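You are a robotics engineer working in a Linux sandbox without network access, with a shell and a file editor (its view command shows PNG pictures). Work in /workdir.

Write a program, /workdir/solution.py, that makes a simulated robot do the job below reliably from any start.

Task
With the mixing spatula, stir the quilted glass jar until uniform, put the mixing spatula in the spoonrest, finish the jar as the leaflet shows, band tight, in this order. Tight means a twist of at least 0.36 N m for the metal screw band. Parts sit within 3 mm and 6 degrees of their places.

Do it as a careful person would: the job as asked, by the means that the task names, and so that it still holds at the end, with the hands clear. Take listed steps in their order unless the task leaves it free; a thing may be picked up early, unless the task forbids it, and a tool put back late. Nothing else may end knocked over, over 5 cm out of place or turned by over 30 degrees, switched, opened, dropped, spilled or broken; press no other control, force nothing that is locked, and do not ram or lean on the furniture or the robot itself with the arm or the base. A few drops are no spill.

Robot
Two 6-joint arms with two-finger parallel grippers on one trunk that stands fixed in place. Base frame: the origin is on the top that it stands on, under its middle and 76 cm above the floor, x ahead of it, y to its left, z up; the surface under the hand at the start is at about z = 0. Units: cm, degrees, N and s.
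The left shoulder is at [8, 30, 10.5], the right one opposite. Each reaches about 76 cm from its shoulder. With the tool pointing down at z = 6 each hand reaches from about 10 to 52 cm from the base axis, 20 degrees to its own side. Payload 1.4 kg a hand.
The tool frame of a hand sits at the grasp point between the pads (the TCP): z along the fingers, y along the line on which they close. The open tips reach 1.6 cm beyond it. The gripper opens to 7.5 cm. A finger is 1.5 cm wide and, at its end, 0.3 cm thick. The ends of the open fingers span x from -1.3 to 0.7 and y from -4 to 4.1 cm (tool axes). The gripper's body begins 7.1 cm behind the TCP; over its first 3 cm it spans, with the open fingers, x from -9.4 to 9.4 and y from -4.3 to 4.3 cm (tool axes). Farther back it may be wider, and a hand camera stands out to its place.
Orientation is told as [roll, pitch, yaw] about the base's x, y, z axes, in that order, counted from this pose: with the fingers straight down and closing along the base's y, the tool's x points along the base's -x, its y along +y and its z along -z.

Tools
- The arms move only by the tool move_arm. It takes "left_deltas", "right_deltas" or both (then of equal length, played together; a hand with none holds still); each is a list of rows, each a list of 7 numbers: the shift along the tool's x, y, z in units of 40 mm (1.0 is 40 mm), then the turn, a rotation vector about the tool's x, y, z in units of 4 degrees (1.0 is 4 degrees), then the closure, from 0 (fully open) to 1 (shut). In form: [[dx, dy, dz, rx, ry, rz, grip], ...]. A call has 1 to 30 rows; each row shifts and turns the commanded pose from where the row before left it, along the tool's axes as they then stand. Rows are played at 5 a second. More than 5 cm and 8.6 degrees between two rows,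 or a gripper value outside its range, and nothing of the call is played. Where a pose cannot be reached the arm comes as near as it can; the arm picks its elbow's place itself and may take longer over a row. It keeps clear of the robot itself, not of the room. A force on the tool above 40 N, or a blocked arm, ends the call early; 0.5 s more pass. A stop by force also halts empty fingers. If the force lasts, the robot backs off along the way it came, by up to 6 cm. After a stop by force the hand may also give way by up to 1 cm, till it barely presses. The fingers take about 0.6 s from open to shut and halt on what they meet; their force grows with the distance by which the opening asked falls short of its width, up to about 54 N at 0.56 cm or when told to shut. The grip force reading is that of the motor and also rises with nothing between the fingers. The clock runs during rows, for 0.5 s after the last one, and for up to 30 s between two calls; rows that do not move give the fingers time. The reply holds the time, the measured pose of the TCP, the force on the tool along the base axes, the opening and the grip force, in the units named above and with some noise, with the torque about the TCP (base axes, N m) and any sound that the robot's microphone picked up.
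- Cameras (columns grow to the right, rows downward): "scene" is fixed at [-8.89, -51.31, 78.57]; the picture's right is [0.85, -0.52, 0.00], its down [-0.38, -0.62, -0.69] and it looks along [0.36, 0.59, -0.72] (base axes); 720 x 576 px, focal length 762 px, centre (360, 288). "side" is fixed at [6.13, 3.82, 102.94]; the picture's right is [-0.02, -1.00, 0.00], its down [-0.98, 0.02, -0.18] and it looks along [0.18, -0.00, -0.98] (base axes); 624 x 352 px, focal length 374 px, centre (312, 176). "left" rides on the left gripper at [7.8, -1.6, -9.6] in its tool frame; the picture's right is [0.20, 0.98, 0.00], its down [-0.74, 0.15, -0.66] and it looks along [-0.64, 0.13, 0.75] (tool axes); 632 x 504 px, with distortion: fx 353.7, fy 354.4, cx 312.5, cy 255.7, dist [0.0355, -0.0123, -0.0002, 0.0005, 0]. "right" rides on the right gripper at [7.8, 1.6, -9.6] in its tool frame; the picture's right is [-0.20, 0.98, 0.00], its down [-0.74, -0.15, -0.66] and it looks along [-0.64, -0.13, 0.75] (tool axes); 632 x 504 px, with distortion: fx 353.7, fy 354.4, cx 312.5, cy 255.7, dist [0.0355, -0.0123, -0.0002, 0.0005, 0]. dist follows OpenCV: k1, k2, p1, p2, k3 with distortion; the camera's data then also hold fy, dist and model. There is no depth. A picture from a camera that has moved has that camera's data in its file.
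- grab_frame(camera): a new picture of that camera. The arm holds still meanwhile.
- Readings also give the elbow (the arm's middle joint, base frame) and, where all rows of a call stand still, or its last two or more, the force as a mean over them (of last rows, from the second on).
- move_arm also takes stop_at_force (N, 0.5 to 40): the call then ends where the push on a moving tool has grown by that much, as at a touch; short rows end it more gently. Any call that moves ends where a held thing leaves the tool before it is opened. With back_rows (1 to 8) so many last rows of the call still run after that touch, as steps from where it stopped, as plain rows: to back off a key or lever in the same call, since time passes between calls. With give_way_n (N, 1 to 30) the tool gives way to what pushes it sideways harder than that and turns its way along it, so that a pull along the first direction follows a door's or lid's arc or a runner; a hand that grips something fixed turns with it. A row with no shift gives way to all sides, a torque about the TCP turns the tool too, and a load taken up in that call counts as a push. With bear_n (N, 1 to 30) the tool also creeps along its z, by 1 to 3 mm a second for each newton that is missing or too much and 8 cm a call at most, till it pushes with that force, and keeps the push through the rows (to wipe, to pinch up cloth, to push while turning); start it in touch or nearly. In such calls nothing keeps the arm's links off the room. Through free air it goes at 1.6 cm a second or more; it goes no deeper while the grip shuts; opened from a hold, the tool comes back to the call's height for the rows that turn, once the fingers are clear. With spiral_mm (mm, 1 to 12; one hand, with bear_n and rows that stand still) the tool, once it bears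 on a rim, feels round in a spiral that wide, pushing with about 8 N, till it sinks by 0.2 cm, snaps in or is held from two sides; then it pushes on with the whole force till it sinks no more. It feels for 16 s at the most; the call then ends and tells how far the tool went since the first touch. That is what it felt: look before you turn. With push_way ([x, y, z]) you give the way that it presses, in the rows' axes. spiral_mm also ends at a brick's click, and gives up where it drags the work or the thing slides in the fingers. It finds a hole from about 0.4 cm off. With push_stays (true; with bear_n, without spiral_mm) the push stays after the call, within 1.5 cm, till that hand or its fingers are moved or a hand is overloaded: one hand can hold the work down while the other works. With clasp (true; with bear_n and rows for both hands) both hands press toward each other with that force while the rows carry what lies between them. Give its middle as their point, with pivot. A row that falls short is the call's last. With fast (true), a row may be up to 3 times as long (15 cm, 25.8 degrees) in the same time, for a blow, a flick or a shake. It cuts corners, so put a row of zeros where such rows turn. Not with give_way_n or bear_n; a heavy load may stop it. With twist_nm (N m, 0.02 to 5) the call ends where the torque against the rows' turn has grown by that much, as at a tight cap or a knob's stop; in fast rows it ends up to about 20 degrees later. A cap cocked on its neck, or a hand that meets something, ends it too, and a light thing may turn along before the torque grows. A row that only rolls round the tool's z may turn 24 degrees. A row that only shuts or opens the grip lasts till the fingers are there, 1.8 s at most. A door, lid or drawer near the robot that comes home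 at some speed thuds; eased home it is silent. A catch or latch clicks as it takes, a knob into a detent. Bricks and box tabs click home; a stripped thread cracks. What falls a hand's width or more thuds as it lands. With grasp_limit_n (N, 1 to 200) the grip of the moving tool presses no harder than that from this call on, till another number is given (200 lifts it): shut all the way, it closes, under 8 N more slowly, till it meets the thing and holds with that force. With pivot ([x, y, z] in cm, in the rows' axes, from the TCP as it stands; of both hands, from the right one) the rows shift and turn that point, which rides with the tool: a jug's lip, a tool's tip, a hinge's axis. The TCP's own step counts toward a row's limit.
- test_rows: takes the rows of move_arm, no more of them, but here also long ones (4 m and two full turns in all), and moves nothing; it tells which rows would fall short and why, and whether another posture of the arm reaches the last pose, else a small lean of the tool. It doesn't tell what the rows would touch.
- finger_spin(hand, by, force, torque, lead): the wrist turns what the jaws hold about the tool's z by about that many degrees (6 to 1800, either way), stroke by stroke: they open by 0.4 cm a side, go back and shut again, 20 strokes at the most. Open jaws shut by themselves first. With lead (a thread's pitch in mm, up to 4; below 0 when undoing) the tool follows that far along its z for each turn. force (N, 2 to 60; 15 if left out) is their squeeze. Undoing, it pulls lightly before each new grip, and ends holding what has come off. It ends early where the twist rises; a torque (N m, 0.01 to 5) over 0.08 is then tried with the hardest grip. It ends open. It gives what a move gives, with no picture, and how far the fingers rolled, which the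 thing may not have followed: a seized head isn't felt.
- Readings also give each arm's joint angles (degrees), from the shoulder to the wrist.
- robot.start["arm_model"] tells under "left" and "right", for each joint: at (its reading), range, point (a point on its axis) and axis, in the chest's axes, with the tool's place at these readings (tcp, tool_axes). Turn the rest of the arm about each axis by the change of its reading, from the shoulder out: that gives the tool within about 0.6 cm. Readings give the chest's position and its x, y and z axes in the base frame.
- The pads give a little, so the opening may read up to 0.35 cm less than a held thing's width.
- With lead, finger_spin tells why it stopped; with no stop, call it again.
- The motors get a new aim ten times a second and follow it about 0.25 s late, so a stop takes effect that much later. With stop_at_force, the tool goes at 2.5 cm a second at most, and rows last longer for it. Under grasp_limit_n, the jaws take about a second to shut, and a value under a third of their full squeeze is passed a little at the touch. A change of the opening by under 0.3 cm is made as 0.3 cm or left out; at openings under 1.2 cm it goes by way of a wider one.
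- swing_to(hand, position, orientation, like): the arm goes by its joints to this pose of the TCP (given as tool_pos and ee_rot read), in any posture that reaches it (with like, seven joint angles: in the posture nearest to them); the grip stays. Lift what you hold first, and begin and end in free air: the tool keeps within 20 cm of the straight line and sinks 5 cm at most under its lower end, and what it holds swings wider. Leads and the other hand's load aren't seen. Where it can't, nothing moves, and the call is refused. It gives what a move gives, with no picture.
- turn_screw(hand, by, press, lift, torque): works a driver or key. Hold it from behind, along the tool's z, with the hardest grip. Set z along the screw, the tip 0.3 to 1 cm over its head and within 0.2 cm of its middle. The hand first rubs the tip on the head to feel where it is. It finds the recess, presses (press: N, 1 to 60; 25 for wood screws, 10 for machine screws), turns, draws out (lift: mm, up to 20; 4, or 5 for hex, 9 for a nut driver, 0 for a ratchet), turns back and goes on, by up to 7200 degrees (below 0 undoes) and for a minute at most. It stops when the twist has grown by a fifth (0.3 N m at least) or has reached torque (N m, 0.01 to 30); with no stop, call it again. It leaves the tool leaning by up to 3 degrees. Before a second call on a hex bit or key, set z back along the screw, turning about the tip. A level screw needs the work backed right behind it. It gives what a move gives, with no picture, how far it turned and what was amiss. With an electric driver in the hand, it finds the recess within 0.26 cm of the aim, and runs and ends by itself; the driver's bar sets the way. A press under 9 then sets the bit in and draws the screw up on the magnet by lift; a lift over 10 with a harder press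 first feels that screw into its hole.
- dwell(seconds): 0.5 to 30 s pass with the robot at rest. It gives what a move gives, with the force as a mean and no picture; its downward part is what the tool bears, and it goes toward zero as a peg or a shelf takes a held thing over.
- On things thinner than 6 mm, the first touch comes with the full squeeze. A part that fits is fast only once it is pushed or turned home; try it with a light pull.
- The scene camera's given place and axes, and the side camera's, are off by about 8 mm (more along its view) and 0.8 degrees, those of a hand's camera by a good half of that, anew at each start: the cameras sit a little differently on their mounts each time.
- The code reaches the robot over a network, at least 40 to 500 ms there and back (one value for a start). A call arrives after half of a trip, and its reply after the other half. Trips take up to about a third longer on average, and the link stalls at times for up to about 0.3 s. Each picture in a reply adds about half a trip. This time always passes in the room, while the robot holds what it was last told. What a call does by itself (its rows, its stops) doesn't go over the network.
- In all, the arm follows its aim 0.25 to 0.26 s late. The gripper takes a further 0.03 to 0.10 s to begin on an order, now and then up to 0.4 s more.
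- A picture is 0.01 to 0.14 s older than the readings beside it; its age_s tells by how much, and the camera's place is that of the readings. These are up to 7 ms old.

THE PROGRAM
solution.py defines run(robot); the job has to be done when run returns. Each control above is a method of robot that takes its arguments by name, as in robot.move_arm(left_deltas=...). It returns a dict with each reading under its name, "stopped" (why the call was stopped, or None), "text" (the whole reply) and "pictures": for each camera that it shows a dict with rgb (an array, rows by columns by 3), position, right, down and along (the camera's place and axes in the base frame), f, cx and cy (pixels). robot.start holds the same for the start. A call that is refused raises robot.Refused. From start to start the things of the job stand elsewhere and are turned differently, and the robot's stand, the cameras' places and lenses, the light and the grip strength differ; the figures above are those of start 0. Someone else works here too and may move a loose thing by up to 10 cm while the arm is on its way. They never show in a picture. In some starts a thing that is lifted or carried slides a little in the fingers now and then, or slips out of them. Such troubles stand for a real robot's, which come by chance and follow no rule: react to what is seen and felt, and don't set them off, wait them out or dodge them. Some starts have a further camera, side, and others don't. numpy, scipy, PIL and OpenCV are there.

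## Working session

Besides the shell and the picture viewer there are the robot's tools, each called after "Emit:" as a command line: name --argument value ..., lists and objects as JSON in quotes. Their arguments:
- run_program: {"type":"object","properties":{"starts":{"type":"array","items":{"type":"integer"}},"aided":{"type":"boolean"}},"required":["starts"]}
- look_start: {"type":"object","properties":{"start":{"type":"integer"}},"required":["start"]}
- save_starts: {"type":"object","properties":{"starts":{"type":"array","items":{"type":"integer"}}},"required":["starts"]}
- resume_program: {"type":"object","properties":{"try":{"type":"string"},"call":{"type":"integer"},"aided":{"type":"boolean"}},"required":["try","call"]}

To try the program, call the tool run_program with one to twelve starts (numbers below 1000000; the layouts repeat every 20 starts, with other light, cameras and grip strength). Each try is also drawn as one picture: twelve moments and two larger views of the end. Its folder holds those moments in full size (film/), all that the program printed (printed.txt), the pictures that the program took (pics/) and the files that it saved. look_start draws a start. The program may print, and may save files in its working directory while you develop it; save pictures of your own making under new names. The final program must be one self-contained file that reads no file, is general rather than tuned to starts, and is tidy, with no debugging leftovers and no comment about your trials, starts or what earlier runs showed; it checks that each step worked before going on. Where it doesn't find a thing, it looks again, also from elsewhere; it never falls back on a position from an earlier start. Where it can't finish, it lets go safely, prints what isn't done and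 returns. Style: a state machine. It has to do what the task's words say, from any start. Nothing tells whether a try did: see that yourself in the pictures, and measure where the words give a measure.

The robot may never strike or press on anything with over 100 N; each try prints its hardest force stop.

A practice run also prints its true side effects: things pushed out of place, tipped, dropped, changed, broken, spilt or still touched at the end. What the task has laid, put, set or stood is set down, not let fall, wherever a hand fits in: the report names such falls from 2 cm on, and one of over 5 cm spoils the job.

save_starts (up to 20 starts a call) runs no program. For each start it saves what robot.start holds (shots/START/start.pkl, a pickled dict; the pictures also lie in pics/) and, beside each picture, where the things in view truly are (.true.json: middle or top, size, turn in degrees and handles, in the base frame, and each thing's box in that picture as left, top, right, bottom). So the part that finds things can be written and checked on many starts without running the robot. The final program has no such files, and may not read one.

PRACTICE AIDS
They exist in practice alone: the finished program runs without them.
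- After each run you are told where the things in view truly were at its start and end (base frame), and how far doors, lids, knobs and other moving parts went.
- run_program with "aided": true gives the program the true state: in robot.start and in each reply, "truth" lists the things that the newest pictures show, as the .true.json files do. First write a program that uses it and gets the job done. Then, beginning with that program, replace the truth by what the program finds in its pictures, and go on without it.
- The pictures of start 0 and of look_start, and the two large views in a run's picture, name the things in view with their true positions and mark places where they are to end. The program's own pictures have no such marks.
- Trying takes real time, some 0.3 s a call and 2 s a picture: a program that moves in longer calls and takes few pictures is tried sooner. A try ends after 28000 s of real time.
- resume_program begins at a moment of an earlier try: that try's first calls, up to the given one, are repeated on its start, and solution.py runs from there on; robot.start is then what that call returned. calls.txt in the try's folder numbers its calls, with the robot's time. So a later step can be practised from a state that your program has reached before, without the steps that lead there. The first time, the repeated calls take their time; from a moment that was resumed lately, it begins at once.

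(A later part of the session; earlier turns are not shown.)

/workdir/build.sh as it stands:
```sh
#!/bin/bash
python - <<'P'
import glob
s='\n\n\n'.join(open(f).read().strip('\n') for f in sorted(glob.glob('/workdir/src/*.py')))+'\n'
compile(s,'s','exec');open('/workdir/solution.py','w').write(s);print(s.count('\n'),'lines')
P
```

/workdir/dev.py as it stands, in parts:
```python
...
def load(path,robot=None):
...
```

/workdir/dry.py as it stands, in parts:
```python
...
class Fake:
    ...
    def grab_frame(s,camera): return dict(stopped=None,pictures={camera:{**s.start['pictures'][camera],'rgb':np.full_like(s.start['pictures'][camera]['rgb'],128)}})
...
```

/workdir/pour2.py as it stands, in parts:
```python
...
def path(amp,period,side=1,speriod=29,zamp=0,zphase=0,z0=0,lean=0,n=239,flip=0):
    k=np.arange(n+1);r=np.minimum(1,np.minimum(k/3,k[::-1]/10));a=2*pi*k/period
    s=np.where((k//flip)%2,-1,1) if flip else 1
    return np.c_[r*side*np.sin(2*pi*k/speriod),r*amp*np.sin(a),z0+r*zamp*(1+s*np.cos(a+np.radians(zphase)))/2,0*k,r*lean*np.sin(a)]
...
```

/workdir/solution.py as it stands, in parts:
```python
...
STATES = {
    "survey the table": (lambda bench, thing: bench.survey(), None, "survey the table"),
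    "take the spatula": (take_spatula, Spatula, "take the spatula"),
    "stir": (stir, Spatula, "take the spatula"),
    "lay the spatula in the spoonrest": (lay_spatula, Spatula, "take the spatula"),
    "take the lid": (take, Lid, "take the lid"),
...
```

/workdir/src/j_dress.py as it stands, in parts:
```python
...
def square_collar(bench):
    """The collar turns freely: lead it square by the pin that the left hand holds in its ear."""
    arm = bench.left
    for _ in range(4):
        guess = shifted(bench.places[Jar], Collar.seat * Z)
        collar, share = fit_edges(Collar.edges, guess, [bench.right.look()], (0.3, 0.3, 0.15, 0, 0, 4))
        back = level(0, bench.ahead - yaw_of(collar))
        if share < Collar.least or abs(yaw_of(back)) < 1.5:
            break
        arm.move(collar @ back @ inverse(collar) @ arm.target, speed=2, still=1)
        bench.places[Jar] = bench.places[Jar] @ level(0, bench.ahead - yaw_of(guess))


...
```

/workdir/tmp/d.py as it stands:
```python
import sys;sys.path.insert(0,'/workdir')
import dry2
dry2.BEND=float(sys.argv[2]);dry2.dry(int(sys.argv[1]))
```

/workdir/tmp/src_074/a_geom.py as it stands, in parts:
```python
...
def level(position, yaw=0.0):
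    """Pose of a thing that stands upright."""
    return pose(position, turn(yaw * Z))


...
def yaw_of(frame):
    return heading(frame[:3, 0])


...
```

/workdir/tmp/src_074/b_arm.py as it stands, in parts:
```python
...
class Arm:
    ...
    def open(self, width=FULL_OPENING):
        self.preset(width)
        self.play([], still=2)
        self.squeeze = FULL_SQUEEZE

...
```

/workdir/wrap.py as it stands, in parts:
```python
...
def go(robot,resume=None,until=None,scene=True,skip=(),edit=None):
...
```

```bash
cd /workdir; ls runs/074_start110; cat runs/074_start110/printed.txt | head; ls tmp/*.py | tr '\n' ' '; cat tmp/ends.py
```

```text
calls.txt
film
film.png
pics
printed.txt
solution.py
The jar is finished.
tmp/bandcheck.py tmp/bandcheck2.py tmp/bandfit.py tmp/bandopt.py tmp/bandscale.py tmp/body.py tmp/cal1.py tmp/cal2.py tmp/cal3.py tmp/cal4.py tmp/collar1.py tmp/d.py tmp/drop.py tmp/drymix.py tmp/drytr.py tmp/dups.py tmp/e.py tmp/e1.py tmp/e2.py tmp/e3.py tmp/e70.py tmp/e71.py tmp/ends.py tmp/fs.py tmp/full.py tmp/inject.py tmp/j1.py tmp/l1.py tmp/l2.py tmp/lab.py tmp/lab3.py tmp/lab_eval.py tmp/label1.py tmp/label2.py tmp/label3.py tmp/label4.py tmp/label5.py tmp/label6.py tmp/lablog.py tmp/labrun.py tmp/lands.py tmp/lid9.py tmp/margins.py tmp/margins2.py tmp/margins3.py tmp/old_things.py tmp/p1.py tmp/pins1.py tmp/pour1.py tmp/pour2a.py tmp/pour3a.py tmp/pour3b.py tmp/pour4a.py tmp/ps.py tmp/ps2.py tmp/ps3.py tmp/ps4.py tmp/ps5.py tmp/rect.py tmp/refind.py tmp/refit.py tmp/rim.py tmp/rim2.py tmp/s1.py tmp/sol_061.py tmp/sol_063.py tmp/sol_069.py tmp/sol_070.py tmp/sol_072.py tmp/sol_074.py tmp/trouble.py tmp/tw.py tmp/twohand.py tmp/v.py tmp/whole.py import sys;sys.path.insert(0,'/workdir')
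from dev import *
run=sys.argv[1];ims=[];tops=[]
for d in sorted(glob.glob(f'runs/{run}_start*'),key=lambda d:int(d.split('start')[1])):
    L=sorted(glob.glob(d+'/pics/*_left.png'),key=lambda f:int(os.path.basename(f).split('_')[0]))
    im=cv2.imread(L[-1])[:,:,::-1];ims.append(cv2.putText(cv2.resize(im[0:420,106:526],(270,270)).copy(),d.split('start')[1],(200,20),0,.7,(255,0,0),2))
montage(ims,6,270)
```

```bash
cd /workdir; cat src/f_bench.py src/i_close.py
```

```text
# ---------------------------------------------------------------- the bench

# Postures in which a hand's camera sees the table from many sides.
LOOKOUTS = {
    "left": [(0, -10, 95, 75, 90, -30), (-5, -30, 110, 75, 90, -90), (25, -25, 110, 80, 115, -95),
             (40, 0, 110, 80, 135, -80), (40, -5, 95, 80, 115, -100), (80, -25, 125, 75, 140, -95),
             (35, -20, 105, 82, 90, 0), (-5, -10, 115, 75, 45, 50), (0, -25, 120, 80, 45, 80),
             (5, -20, 100, 75, 65, 60), (10, 10, 85, 80, 65, 90), (25, -15, 120, 30, 70, 100),
             (45, -5, 90, 80, 75, 85), (40, -15, 95, 75, 95, 95)],
    "right": [(0, -10, 95, 75, 90, -30), (-5, -30, 110, 75, 90, -90), (50, -10, 115, 55, 125, -100),
              (55, 10, 75, 80, 105, -100), (75, -5, 105, 75, 135, -95), (60, -15, 105, 80, 120, -75),
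              (35, -20, 105, 82, 90, 0), (40, 0, 90, 80, 65, 80), (15, 15, 90, 80, 40, 65),
              (20, 0, 110, 70, 45, 90), (-5, -15, 115, 70, 40, 85), (10, -20, 125, 35, 40, 75),
              (25, -25, 120, 65, 50, 85), (5, -30, 110, 80, 60, 70)]}


class Bench:
    """The robot and what it knows of the things before it."""

    def __init__(self, robot):
        self.rig = Rig(robot)
        self.left, self.right = self.arms = self.rig.left, self.rig.right
        self.places = {Mast: pose()}         # where each thing was last seen
        self.origins = {}                    # where each thing was picked up
        self.clutter = np.zeros((0, 3))      # where other things stand
        self.table = 0.0                     # the table's height under the jar
        self.ahead = 0.0                     # the heading that the shoulders read as straight ahead
        self.crown = Jar                     # the part by which the jar is best measured
        self.stirring = False                # whether the spatula is in or over the jar
        self.browns = []                     # the share of brown on top after each round
        self.axis = None                     # where the jar stood before the lid hid its rim
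        self.proud, self.twist = 0.0, 0.0    # how high the band stands over its seat, and how tight
        self.crease = None                   # the pose of the label's crease in the hand
        self.tries = 0                       # how often the present step has failed
        self.flaws = []                      # what went wrong and cannot be mended

    def arm_for(self, thing):
        return self.right if thing in (Spatula, Spoonrest) else self.left

    def park(self, *arms):
        for arm in arms:
            if np.abs(arm.goal - PARKED).max() > 3:
                arm.travel(PARKED, still=0)

    def look_round(self, arm, postures):
        views = []
        arm.preset()
        for posture in postures:
            arm.swing(posture, still=2)
            views.append(arm.look())
        arm.swing(PARKED)
        return views

    def survey(self):
        """Calibrate both arms on the scene and find what stands in it."""
        self.park(*self.arms)
        views_of = {arm: self.look_round(arm, LOOKOUTS[arm.side]) for arm in self.arms}
        calibrate(self.arms, views_of)
        self.ahead = np.mean([arm.offsets[0] * arm.chain.axes[0, 2] for arm in self.arms])
        survey = Survey(views_of[self.left] + views_of[self.right])
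        self.clutter = survey.covered()
        for thing in THINGS:
            frame = survey.find(thing)
            if frame is not None:
                self.places[thing] = frame
        for thing, frame in self.places.items():
            self.clutter = self.clutter[thing.distance(frame, self.clutter) > 2.5]
        self.table = self.place(Jar)[2, 3]

    def place(self, thing):
        """Where a thing is; if that is not known, the free hands look for it from all sides."""
        arms = sorted(self.arms, key=lambda arm: arm is not self.arm_for(thing))
        views = []
        for arm, first in itertools.product(arms, (0, 1)):
            if thing not in self.places and not arm.held:
                self.park(*self.arms)
                views += self.look_round(arm, LOOKOUTS[arm.side][first::2])
                frame = Survey(views).find(self.crown if thing is Jar else thing, thing is Jar)
                if frame is not None:
                    self.places[thing] = self.foot(frame) if thing is Jar else frame
        require(thing in self.places, f"the {thing.name} is nowhere to be seen")
        return self.places[thing]

    def foot(self, crown):
        """The pose of the jar under its crown."""
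        return shifted(crown, (self.table - crown[2, 3]) * Z)

    def measure(self, thing, views, doubt=0.35, beside=(), height_doubt=0.25):
        """Find a thing anew near where it was; if it is not there, it counts as lost."""
        spread = (doubt, doubt, height_doubt, 0, 0, 4 * (len(thing.yaws) > 1))
        frame, share = locate([*thing.edges, *beside], self.places.pop(thing), views, spread)
        require(share > thing.least, f"the {thing.name} is no longer where it was")
        self.places[thing] = frame
        return frame

    def measure_jar(self, views):
        """Measure the jar by its crown, and give the crown's pose."""
        self.places[self.crown] = shifted(self.places.pop(Jar), (self.crown.seat + self.proud) * Z)
        frame = self.measure(self.crown, views, height_doubt=0.15 + 0.1 * (self.crown is Jar))
        self.places[Jar] = self.foot(frame)
        return frame

    def measure_held(self, arm, views, spread, leeway=1.0):
        """See how a thing lies in the hand."""
        self.note_hold(arm, *fit_edges(arm.held.edges, arm.pose @ arm.hold, views, spread), leeway)

    @staticmethod
    def note_hold(arm, frame, share, leeway=1.0):
        if share > arm.held.least:
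            arm.hold = inverse(arm.pose) @ frame
        shift, angle = gap(arm.hold @ arm.held.grasp, pose())
        arm.askew = share <= arm.held.least or max(shift / 1.2, angle / 9) > leeway
        require(not arm.askew, f"the {arm.held.name} does not lie in the hand as it should")

    def room_for(self, arm, thing, tool):
        """How near a hand that takes a thing comes to the known things, and to the others."""
        hand = apply(tool, arm.outline(thing.room))
        known = min(other.distance(place, hand).min()
                    for other, place in self.places.items() if other not in (thing, Board, Spoonrest))
        low = hand[hand[:, 2] < HEADROOM, None, :2]
        return known, np.linalg.norm(low - self.clutter[:, :2], axis=2).min(initial=np.inf)

    def best_grasp(self, arm, thing, grasps):
        """Of some grasps and a thing's equal turns, choose those that leave the hand most room."""
        def merit(choice):
            tool = choice[0] @ choice[1]
            known, unknown = self.room_for(arm, thing, tool)
            joints = arm.margin(tool, shifted(tool, 3 * Z))
            if joints < 1:
                return -np.inf
            camera = apart(tool @ arm.mount, pose(arm.base))
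            askew = abs(wrap(heading(-tool[:3, 0]) - arm.bearing_of(tool)))
            return (2 * min(known, 2) + min(unknown, 3) + min(joints, 10) / 5
                    + min(camera, 15) / 2 - askew / 150)

        frames = [self.places[thing] @ level(0, angle) for angle in thing.turns]
        for frame, grasp in sorted(itertools.product(frames, grasps), key=merit, reverse=True):
            if merit((frame, grasp)) > -np.inf and arm.may_go(shifted(frame @ grasp, 3 * Z), frame @ grasp):
                self.places[thing] = frame
                return grasp
        raise StepFailed(f"the {arm.side} hand cannot get at the {thing.name}")

    def overhand(self, tool):
        """The right arm's posture for a pose with its camera on top."""
        seed = np.array([self.right.bearing_of(self.places[Jar]) - 26, 26, 72, 79, 25, 93])
        return self.right.posture(tool, seed)

    def watch(self):
        """Bring the right hand's camera to where it overlooks the top of the jar."""
        arm, jar = self.right, self.place(Jar)
        rotation = hand_turn(arm.bearing_of(jar) - 137, -70)
        sight = arm.mount[:3, 3] + 28.5 * arm.mount[:3, :3] @ unit((0, -0.38, 1))
        tool = pose(jar[:3, 3] + 11.5 * Z - rotation @ sight, rotation)
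        if gap(arm.target, tool)[0] > 2:
            arm.travel(self.overhand(tool))
            arm.open()

    def both_views(self):
        """The crown's pose for the left hand, and both hands' pictures, made to agree on it."""
        own, other = self.left.look(), self.right.look()
        seen = self.measure_jar([other])
        crown = self.measure_jar([own])
        error = crown[:3, 3] - seen[:3, 3]
        other.camera, other.tool = shifted(other.camera, error), shifted(other.tool, error)
        return shifted(seen, error), [own, other]


# ---------------------------------------------------------------- lid and band

TIGHT = 0.55                         # the 0.36 asked for, and what the readings may be off by
STROKE = 63                          # the hands meet if the left one turns much farther


def come_to_jar(bench, yaw, aside, spread):
    """Carry the left hand's load beside the jar, and measure both from there."""
    arm, jar = bench.left, bench.place(Jar)
    arm.travel(arm.posture(level(jar[:3, 3] + 13 * Z + aside, yaw) @ arm.held.grasp))
    views = [arm.look()]
    bench.measure_held(arm, views, spread)
    return bench.measure_jar(views)


def lay_lid(bench, thing):
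    """Lay the lid on the jar's rim."""
    arm = bench.left
    bench.park(bench.right)
    yaw = arm.bearing_of(bench.place(Jar)) + 45
    jar = come_to_jar(bench, yaw, 7 * direction(yaw + 65), (0.3, 0.1, 0.2, 2, 4, 0))
    place = level(jar[:3, 3] + Lid.seat * Z, yaw)
    arm.move(shifted(place, 2.5 * Z) @ inverse(arm.hold), speed=6)
    arm.land(shifted(place, 0.5 * Z) @ inverse(arm.hold), 1.2, arm.hold[:3, 3])
    bench.places[Lid] = place
    let_go(arm, FULL_OPENING, 2)
    lid = bench.measure(Lid, [arm.look()])
    require(apart(lid, place) < 1.2, "the lid is not on the jar")
    bench.crown, bench.table = Lid, lid[2, 3] - Lid.seat
    bench.places[Jar], bench.axis = bench.foot(lid), bench.foot(jar)[:3, 3]


def nudge_lid(bench, offset):
    """Push a lid that overhangs the neck back, with the side of the shut fingers."""
    def tool(radius, height):
        return tips_at(bench.axis + radius * unit(offset) + height * Z, rotation)

    arm, outside = bench.left, np.linalg.norm(offset) + 4.6
    bearing = arm.bearing_of(pose(bench.axis))
    rotation = hand_turn(bearing + (heading(offset) - bearing) % 180 - 90)
    arm.preset(0)
    arm.travel(arm.posture(tool(outside, 12.4)))
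    arm.move(tool(outside, 9.5), tool(3.6, 9.5), tool(4.6, 9.5), tool(4.6, 12.4), speed=3)


def lid_offset(bench, rotation):
    """Hover over the lid with open fingers, and see how far it lies off the jar's axis."""
    arm, jar = bench.left, bench.place(Jar)
    arm.preset()
    arm.travel(arm.posture(tips_at(jar[:3, 3] + 12.4 * Z, rotation)))
    bench.measure_jar([arm.look()])
    if apart(bench.places[Jar], pose(bench.axis)) > 1.6:
        bench.axis = bench.places[Jar][:3, 3]
    return bench.places[Jar][:3, 3] - bench.axis


def centre_lid(bench, thing):
    """Bring the lid flush with the neck: the fingers close up to both, from two sides."""
    arm, leeway = bench.left, 0.28 + 0.07 * bench.tries
    if arm.held:
        put_back(bench, arm)
    for angle in (45, -45):
        rotation = hand_turn(arm.bearing_of(bench.place(Jar)) + angle)
        offset = lid_offset(bench, rotation)
        if abs(offset @ rotation[:, 1]) > 0.35:
            nudge_lid(bench, offset)
            offset = lid_offset(bench, rotation)
        short = arm.land(tips_at(bench.axis + offset / 2 + (Lid.seat - 1.15) * Z, rotation), 1.9)
        require(short < 0.55, "the fingers did not get down beside the lid")
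        arm.open(Lid.width + 0.2)
        let_go(arm, FULL_OPENING, 3)
        require(abs(lid_offset(bench, rotation) @ rotation[:, 1]) < leeway, "the lid has slid aside")


def start_band(bench, thing):
    """Put the band over the lid and press it onto the start of its thread."""
    arm = bench.left
    bench.park(bench.right)
    yaw, side = arm.bearing_of(bench.place(Jar)) + 85, (0, 180, -85)[bench.tries % 3]
    come_to_jar(bench, yaw, 7 * direction(yaw + 55), (0.3, 0.1, 0.2, 2, 3, 0))
    rim = level(bench.places[Jar][:3, 3] + Lid.seat * Z, yaw + side)
    require(hook(arm, rim, 3.45, 19, -side) > 0.28, "the band did not go over the lid")
    arm.press(12, arm.hold[:3, 3])
    bench.crown, bench.proud = Band, 0.6
    let_go(arm, FULL_OPENING, 3)


def hold_jar(bench, yaw):
    """Take the jar's body in the right hand, which points along yaw."""
    def tool(back, up=0.0):
        place = bench.places[Jar][:3, 3] + (5.4 + up) * Z - (1.3 + back) * direction(yaw)
        return pose(place, hand_turn(yaw - 180, -48))

    arm = bench.right
    arm.preset()
    arm.travel(bench.overhand(tool(6, 7)))
    bench.measure_jar([arm.look()])
    arm.move(tool(4), speed=8)
    arm.move(tool(0), speed=4)
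    arm.shut()
    require(abs(arm.opening - Jar.width) < 0.35, "the right hand missed the jar")


def twist_band(bench, band, yaw):
    """One stroke on the band, in shorter steps as it gets tight; gives its middle as felt."""
    def felt():
        across = left.pose[:3, 1] * (1, 1, 0)
        return band + across * (across @ (apply(left.pose, 0.8 * Z) - band))

    left, right = bench.arms
    left.move(side_grip(band, yaw, 3))
    left.move(side_grip(band, yaw), speed=3)
    left.shut()
    require(abs(left.opening - Band.width) < 0.2, "the left hand missed the band")
    band, angle = felt(), 0
    if bench.proud > 0.5:
        left.press(4, 0.8 * Z)
    while angle < STROKE and bench.twist < TIGHT:
        angle = min(STROKE, angle + (13 if bench.twist < 0.2 else 4))
        left.move(side_grip(band, yaw - angle), speed=4, still=2)
        bench.twist = max(bench.twist, (left.torque[2] - right.torque[2]) / 2)
    bench.proud = max(0, bench.proud - Band.pitch * angle / 360)
    if left.push:
        left.press(0, 0.8 * Z)
    band = felt()
    left.open()
    left.move(side_grip(band, yaw - angle), side_grip(band, yaw - angle, 3), speed=4)
    return band


def tighten_band(bench, thing):
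    """Hold the jar with one hand and turn the band with the other till it is tight."""
    left, right = bench.arms
    jar, yaw = bench.place(Jar), side_yaw(bench)
    left.preset()
    left.travel(left.posture(tips_at(jar[:3, 3] + 13 * Z, hand_turn(left.bearing_of(jar) + 45))))
    bench.measure_jar([left.look()])
    band = bench.places[Jar][:3, 3] + (Band.seat + 1.1) * Z
    left.travel(left.posture(side_grip(band + 6 * Z, yaw, 6)))
    hold_jar(bench, yaw + 146)
    for _ in range(14):
        if bench.twist < TIGHT:
            band = twist_band(bench, band, yaw)
    left.shift(4 * Z - 3 * left.pose[:3, 2], speed=8)
    right.open()
    right.shift(-6 * direction(yaw + 146), speed=4)
    require(bench.twist >= TIGHT, "the band does not get tight")
    require(bench.proud < 0.25, "the band binds before it is down")
```

```bash
cd /workdir; python - <<'P'
import re
s=open('src/j_dress.py').read()
s=s.replace("        bench.places[Jar] = bench.places[Jar] @ level(0, bench.ahead - yaw_of(guess))\n","        bench.places[Jar] = level(bench.places[Jar][:3, 3], bench.ahead)\n")
open('src/j_dress.py','w').write(s)
P
for d in runs/069_start{5,9,14,16,26,57,75,81} runs/071_start{9,0,10,11,13,15} runs/072_start*; do [ -f $d/log.txt ] || continue; echo "$d: $(awk '/^==/{st=$2"_"$3"_"$4} /~ [0-9]+ jar/{match($0,/y-?[0-9]+ t/); y=substr($0,RSTART+1,RLENGTH-3); if(y!=last){printf "%s:%s ", st,y}; last=y}' $d/log.txt)"; done
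```

```text
runs/069_start5: stir_call_97:-91 stir_call_97:-93 start_the_band:-92 tighten_the_band:-94 
runs/069_start9: start_the_band:-90 tighten_the_band:-89 tighten_the_band:-91 
runs/069_start14: stir_call_102:-91 start_the_band:-90 tighten_the_band:-91 
runs/069_start16: stir_call_73:-91 start_the_band:-90 tighten_the_band:-91 tighten_the_band:-90 tighten_the_band:-91 tighten_the_band:-93 tighten_the_band:-91 stick_the_label:-89 
runs/069_start26: stir_call_73:-91 start_the_band:-92 tighten_the_band:-91 tighten_the_band:-93 
runs/069_start57: stir_call_168:-90 tighten_the_band:-89 tighten_the_band:-90 
runs/069_start75: stir_call_72:-90 stir_call_72:-91 tighten_the_band:-92 tighten_the_band:-93 
runs/069_start81: stir_call_72:-91 tighten_the_band:-92 
runs/071_start9: stir_call_99:-90 
runs/071_start0: stir_call_94:-90 
runs/071_start10: 
runs/071_start11: start_the_band:-92 tighten_the_band:-93 
runs/071_start13: start_the_band:-89 tighten_the_band:-90 tighten_the_band:-91 tighten_the_band:-89 
runs/071_start15: 
runs/072_start12: start_the_band:-92 tighten_the_band:-94 stick_the_label:-92 
runs/072_start4: 
runs/072_start6: start_the_band:-90 
runs/072_start8: start_the_band:-90 
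```

```bash
cd /workdir; (time python tmp/d.py 9 20) 2>&1 | tail -25
```

```text
9 {} t 732 calls 268 stir/hands -0.4@sweep:142; tighten band/joint 0.8@tighten_band:136; tighten band/spatula 0.6@tighten_band:146; tighten band/hands -0.0@twist_band:112; take label/collar 0.0@hold_board:32; stick label on/joint 0.5@stick_label:113; take collar/vial 0.6@pick_up:22

real	0m14.351s
user	0m14.416s
sys	0m0.078s
```

```bash
cd /workdir; cat tmp/trouble.py | head -70; sed -n 1,60p dev.py; cat dry2.py | head -60
```

```text
import sys; sys.path.insert(0,'/workdir')
from wrap import *
DROPS={1:[(0,0,6,0),(0,2.2,0,0)],2:[(0,-2.2,5,0),(1.5,0,4,0)],3:[(-1.4,1,5,0),(0,0,0,1)]}
# false beliefs: state -> (thing, dx, dy)
LIES={4:{'stir':(Jar,-4,-5),'lay the spatula in the spoonrest':(Spoonrest,-6,-5),'take the lid':(Lid,-3,6),'take the band':(Band,-6,-2)},
      6:{'lay the lid on':(Jar,-5,-4),'centre the lid':(Jar,-3,5),'start the band':(Jar,-5,-4),'take the label':(Label,-5,-3)},
      7:{'tighten the band':(Jar,-5,-4),'stick the label on':(Jar,-5,-3),'fit the collar':(Jar,-5,-3),'stand the scoop in its ear':(Jar,-4,-3)}}
# let go at a height after the lift, at a place
LIES[8]={'lay the lid on':(Jar,4,-6),'take the band':(Band,-2,-7),'tighten the band':(Jar,3,-7)}
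LIES[12]={'stir':(Jar,3,-7),'centre the lid':(Jar,-7,-2),'start the band':(Jar,2,-7),'take the collar':(Collar,-7,-3),'take the scoop':(Scoop,-5,3),'take the vial':(Vial,-5,-3)}
FALLS={10:{'lay the lid on':(22,2,9)},11:{'start the band':(22,3,10)},13:{'fit the collar':(22,4,10)},15:{'start the band':(36,24,10),'lay the lid on':(19,22,5)}}
def dropper(todo):
    fold=core.fold
    def f(arm):
        fold(arm)
        if not todo: return
        a,b,h,nudge=todo.pop(0);F=arm.target@arm.hold
        arm.shift(h*Z,speed=10);arm.shift(a*F[:3,1]+b*F[:3,2],speed=10);arm.open(3)
        arm.move(arm.target@pose((0,4.0*nudge,-1*abs(nudge))),arm.target@pose((0,4.0*nudge,-4)));arm.shut()
        raise StepFailed('dropped on purpose')
    core.fold=f
def once(state,action):
    step,*rest=STATES[state];done=[]
    def g(b,th):
        if not done: done.append(1);action(b)
        return step(b,th)
    STATES[state]=(g,*rest)
def lie(th,dx,dy):
    def f(b): b.places[th]=shifted(b.places[th],(dx,dy,0));log('   LIE',th.name)
    return f
def fall(x,y,z):
    def f(b):
        a=b.left;th=a.held;a.travel(a.posture(level((x,y,z),a.bearing_of(pose((x,y,0)))+(90 if th is Collar else 0))@inverse(a.hold)))
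        a.open(th.room);a.shift(3*Z);a.shut();raise StepFailed('dropped on purpose')
    return f
def setup(s):
    if s in DROPS or s in LIES or s in FALLS: core.PLUNGES=2;core.swirl=lambda arm:None;core.EVEN=(2,)
    if s in DROPS: dropper(list(DROPS[s]))
    for st,x in LIES.get(s,{}).items(): once(st,lie(*x))
    for st,x in FALLS.get(s,{}).items(): once(st,fall(*x))
    return {1:'take the lid',2:'take the lid',3:'take the lid',4:'start the band',6:'stick the label on',10:'take the band',11:'take the label',15:'take the label',13:'take the scoop',7:'take the vial',8:'take the label',12:None}.get(s,'centre the lid')
def run(robot):
    P=np.array(robot.start['pictures']['scene']['position'])
    s=next((s for s in range(20) if np.abs(np.array(pickle.load(open(f'/workdir/shots/{s}/start.pkl','rb'))['pictures']['scene']['position'])-P).max()<.02),None)
    go(robot,until=setup(s))
"""dev harness: loads src/*.py into module 'core'"""
import sys,types,glob,pickle,os,time,traceback
sys.path.insert(0,'/workdir')
core=types.ModuleType('core');sys.modules['core']=core
for f in sorted(glob.glob('/workdir/src/*.py')): exec(compile(open(f).read(),f,'exec'),core.__dict__)
from core import *
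from mont import montage
np.set_printoptions(precision=2,suppress=True,linewidth=220)
_log=None
def log(*a):
    global _log
    if _log is None: _log=open('log.txt','a')
    print(*[round(float(x),2) if isinstance(x,(float,np.floating)) else x for x in a],file=_log,flush=True)
core.log=log
STD=('stopped','text','t','truth','pictures','chest position','chest axes','taken')
class Proxy:
    def __init__(s,robot,n=0): s.r=robot;s.n=n;s.start=robot.start;s.Refused=robot.Refused;s.truth={};s.take(robot.start);s.t=0;s.hook=None
    def take(s,rep):
        for t in rep.get('truth') or []: s.truth[t['name']]=t
    def __getattr__(s,name):
        if name.startswith('__'): raise AttributeError(name)
        def f(**kw):
            s.n+=1
            try: rep=getattr(s.r,name)(**kw)
            except s.Refused as e: log('#',s.n,name,'REFUSED',e);raise
            s.take(rep);s.t=rep.get('t',s.t);s.last=rep
            ex={k:v for k,v in rep.items() if k not in STD and not k.startswith(('left_','right_')) and 'joints allow' not in k and 'stops so far' not in k and name!='test_rows'}
            if ex or rep['stopped']: log('#',s.n,name,rep['stopped'] or '',ex)
            if s.hook: s.hook(name,kw,rep)
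            return rep
        return f
    def T(s,key):
        if not any(key in k for k in s.truth): return dict(yaw=None)
        t=[v for k,v in s.truth.items() if key in k][0];return t
    def say(s,*keys): return ' | '.join(f"{k} {s.T(k).get('centre')} y{s.T(k)['yaw']} t{s.T(k).get('tilt')}" for k in keys)
def save(name,rig,**extra):
    r=rig.robot;rig.robot=None
    pickle.dump(dict(rig=rig,n=r.n,truth=r.truth,**extra),open(name+'.pkl','wb'));rig.robot=r
    log('saved',name,'call',r.n);print('saved',name,'call',r.n)
def load(path,robot=None):
    d=pickle.load(open(f'/workdir/runs/{path}.pkl','rb'))
    for a in (d['rig'].left,d['rig'].right):
        if not hasattr(a,'aim'): a.aim=None
        if not hasattr(a,'push'): a.push=0.;a.push_point=TIP;a.held=None;a.hold=np.eye(4)
    if type(robot).__name__=='Fake': robot.adopt(d['rig'])
    if robot is not None:
        p=Proxy(robot,d['n']);p.truth={**d['truth'],**p.truth};d['rig'].robot=p
    return d
def fixed(robot,cam='scene'):
    p=robot.grab_frame(camera=cam)['pictures'][cam];return View(p,stated_camera(p))
SURVEY={'left':[(0,-10,95,75,90,-30),(-5,-30,110,75,90,-90),(25,-25,110,80,115,-95),(40,0,110,80,135,-80),(40,-5,95,80,115,-100),(80,-25,125,75,140,-95),(35,-20,105,82,90,0),(-5,-10,115,75,45,50),(0,-25,120,80,45,80),(5,-20,100,75,65,60),(10,10,85,80,65,90),(25,-15,120,30,70,100),(45,-5,90,80,75,85),(40,-15,95,75,95,95)],
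'right':[(0,-10,95,75,90,-30),(-5,-30,110,75,90,-90),(50,-10,115,55,125,-100),(55,10,75,80,105,-100),(75,-5,105,75,135,-95),(60,-15,105,80,120,-75),(35,-20,105,82,90,0),(40,0,90,80,65,80),(15,15,90,80,40,65),(20,0,110,70,45,90),(-5,-15,115,70,40,85),(10,-20,125,35,40,75),(25,-25,120,65,50,85),(5,-30,110,80,60,70)]}
PARK=(0,-20,105,70,90,0)
def view_pose(arm,point,toward,dist,roll,pixel=(0,-0.3)):
    """tool pose: camera at point - toward*dist, point at normalised pixel"""
    ray=arm.mount[:3,:3]@unit([*pixel,1]);R0=hand_turn(roll,0);a=R0@ray;b=unit(toward)
    R=turn(unit(np.cross(a,b))*np.degrees(np.arccos(a@b)))@R0
    return pose(np.array(point)-b*dist-R@arm.mount[:3,3],R)
"""oracle dry run: python dry2.py layout [thing dx dy]..."""
import sys
from dev import *
from truth import truth
from hands import hand,cKDTree
src=open('/workdir/dry.py').read();exec(src[src.index('class Fake'):src.index('os.makedirs')])
KEY={'jar':'quilted','lid':'flat metal','band':'screw band','label':'scrub label','collar':'collar','scoop':'scoop','vial':'vial','spatula':'spatula','spoonrest':'spoonrest','board':'board'}
ST=dict(STATES);BEND=-2
def dry(s,moves={},check=True,only=None,verbose=False):
    T=truth(s);f=Fake();b=Bench(f);cur=[None,None];worst={};where={}
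    def true(th):
        t=[v for k,v in T.items() if KEY[th.name] in k][0];c=np.array(t.get('centre',t.get('top')));m=moves.get(th.name,(0,0,0))
        return level(np.r_[c[:2]+m[:2],th.heights[0]],(t['yaw']+(0 if th in(Spatula,Spoonrest) else 90)+m[2])*(len(th.yaws)>1))
    other=[(26,34.5,2.1,10.5),(33.5,41.5,1.7,8.2),(48.5,43.5,4.5,8),(-1,0,2.6,30),(0,0,5,6),(35.5,-2.7,2.2,1.8),(51.5,-23,4.5,5)]
    def survey(s):
        s.park(*s.arms)
        for th in THINGS: s.places[th]=true(th)
        s.clutter=np.array([np.r_[x,y,0]+r*direction(a) for x,y,r,h in other for a in range(0,360,45)])
    Bench.survey=survey;core.fit_edges=lambda e,g,v,sp,*a,**k:(g,.9-(sp[4]==7)*abs(np.degrees(np.arcsin((inverse(v[0].tool)@g)[2,0]))-BEND)/900);core.EVEN=(0,2)
    def shut(a,force=54):
        a.closure=1.;a.play([],still=1);a.opening=f.w[a.side]=Jar.width if(a.side=='right' and cur[1] is Band) else Jar.neck if cur[0]=='stir' else cur[1].width;f.lock[a.side]=a.opening
    Arm.press=lambda a,*x:None;Arm.shut=shut;f.lock={};f.rows=0;ma=f.move_arm;rp=f.rep;f.tq=0
    def rep():
        for k in list(f.lock):
            if f.w[k]>f.lock[k]: del f.lock[k]
            else: f.w[k]=f.lock[k]
        r=rp()
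        if len(f.lock)==2 and cur[1] is Band: f.tq+=1
        r['left_wrist_torque']=[0,0,1.2*(f.tq>32)];return r
    f.rep=rep;H={}
    def note(k,d):
        if d<worst.get((cur[0],k),9):
            worst[cur[0],k]=d;fr=sys._getframe()
            while '/src/' not in fr.f_code.co_filename or 'b_arm' in fr.f_code.co_filename: fr=fr.f_back
            where[cur[0],k]='@%s:%d'%(fr.f_code.co_name,fr.f_lineno)+(' %s %s %s %s'%(b.left.true_pose(f.q['left'])[:3,3].round(),f.q['left'].round(),b.right.true_pose(f.q['right'])[:3,3].round(),f.q['right'].round()) if verbose else '')
    def move_arm(**kw):
        for k in('left','right'):
            for row in kw.get(k+'_deltas',[]):
                f.rep=lambda:None;ma(**{k+'_deltas':[row]});f.t-=.9;f.rep=rep
                note('joint',f.c[k].margin(f.q[k])/2)
                if not check: continue
                W={}
                for a in b.arms:
                    w=round(max(f.w[a.side],f.lock.get(a.side,0)))
                    if(a.side,w)not in H: H[a.side,w]=hand(a,w)[::5]
                    W[a.side]=apply(a.true_pose(f.q[a.side]),H[a.side,w])
                a=getattr(b,k);P=W[k]
                if a.held is Spatula: P=np.vstack([P,apply(a.true_pose(f.q[k])@a.hold,np.linspace(-Spatula.tip,Spatula.tip,18))])
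                if np.linalg.norm(W['left'].mean(0)-W['right'].mean(0))<35: note('hands',cKDTree(W['left' if k=='right' else 'right']).query(P,distance_upper_bound=3)[0].min()-.5)
                for x,y,r,h in other: note('o%d'%y,np.hypot(np.maximum(np.hypot(P[:,0]-x,P[:,1]-y)-r,0),np.maximum(P[:,2]-h,0)).min())
                for th,F in b.places.items():
                    if th is not cur[1] and th is not a.held and th not in(Board,Spoonrest) and(F[2,3]<8 or th in(Scoop,Vial)): note(th.name,th.distance(F,P).min())
                m=(P[:,1]>-12)&(P[:,1]<27)&(P[:,2]<27)
                if m.any(): note('leaf',((48.8+.58*P[m,2]-P[m,0])*.865).min())
        f.t+=.9;f.rows+=1;return rep()
    f.move_arm=move_arm
    def ws(n,g):
        def h(b,th):
            cur[:]=n,th
            if only and not any(o in n for o in only+('survey',)): return
```

```bash
cd /workdir; cat > tmp/square.py <<'P'
import sys; sys.path.insert(0,'/workdir')
from wrap import *
ERR={12:10,18:-10,10:-9,13:9}
def run(robot):
    P=np.array(robot.start['pictures']['scene']['position'])
    s=next((s for s in range(20) if np.abs(np.array(pickle.load(open(f'/workdir/shots/{s}/start.pkl','rb'))['pictures']['scene']['position'])-P).max()<.02),None)
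    step,*rest=STATES['fit the collar']
    def g(b,th):
        e=ERR.get(s,0);b.ahead+=e
        try: return step(b,th)
        finally: b.ahead-=e
    STATES['fit the collar']=(g,*rest)
    sq=core.square_collar
    def sq2(b):
        R=b.rig.robot;R.grab_frame(camera='scene');log('   SQ before ahead %.1f'%b.ahead,R.say('collar','quilted'))
        sq(b);R.grab_frame(camera='scene');log('   SQ after',R.say('collar','quilted','scrub label'))
    core.square_collar=sq2
    go(robot,skip=("take the spatula","stir","lay the spatula in the spoonrest"))
P
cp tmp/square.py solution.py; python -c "
import sys;sys.path.insert(0,'.');import solution;print('ok')"
```

```text
ok
```

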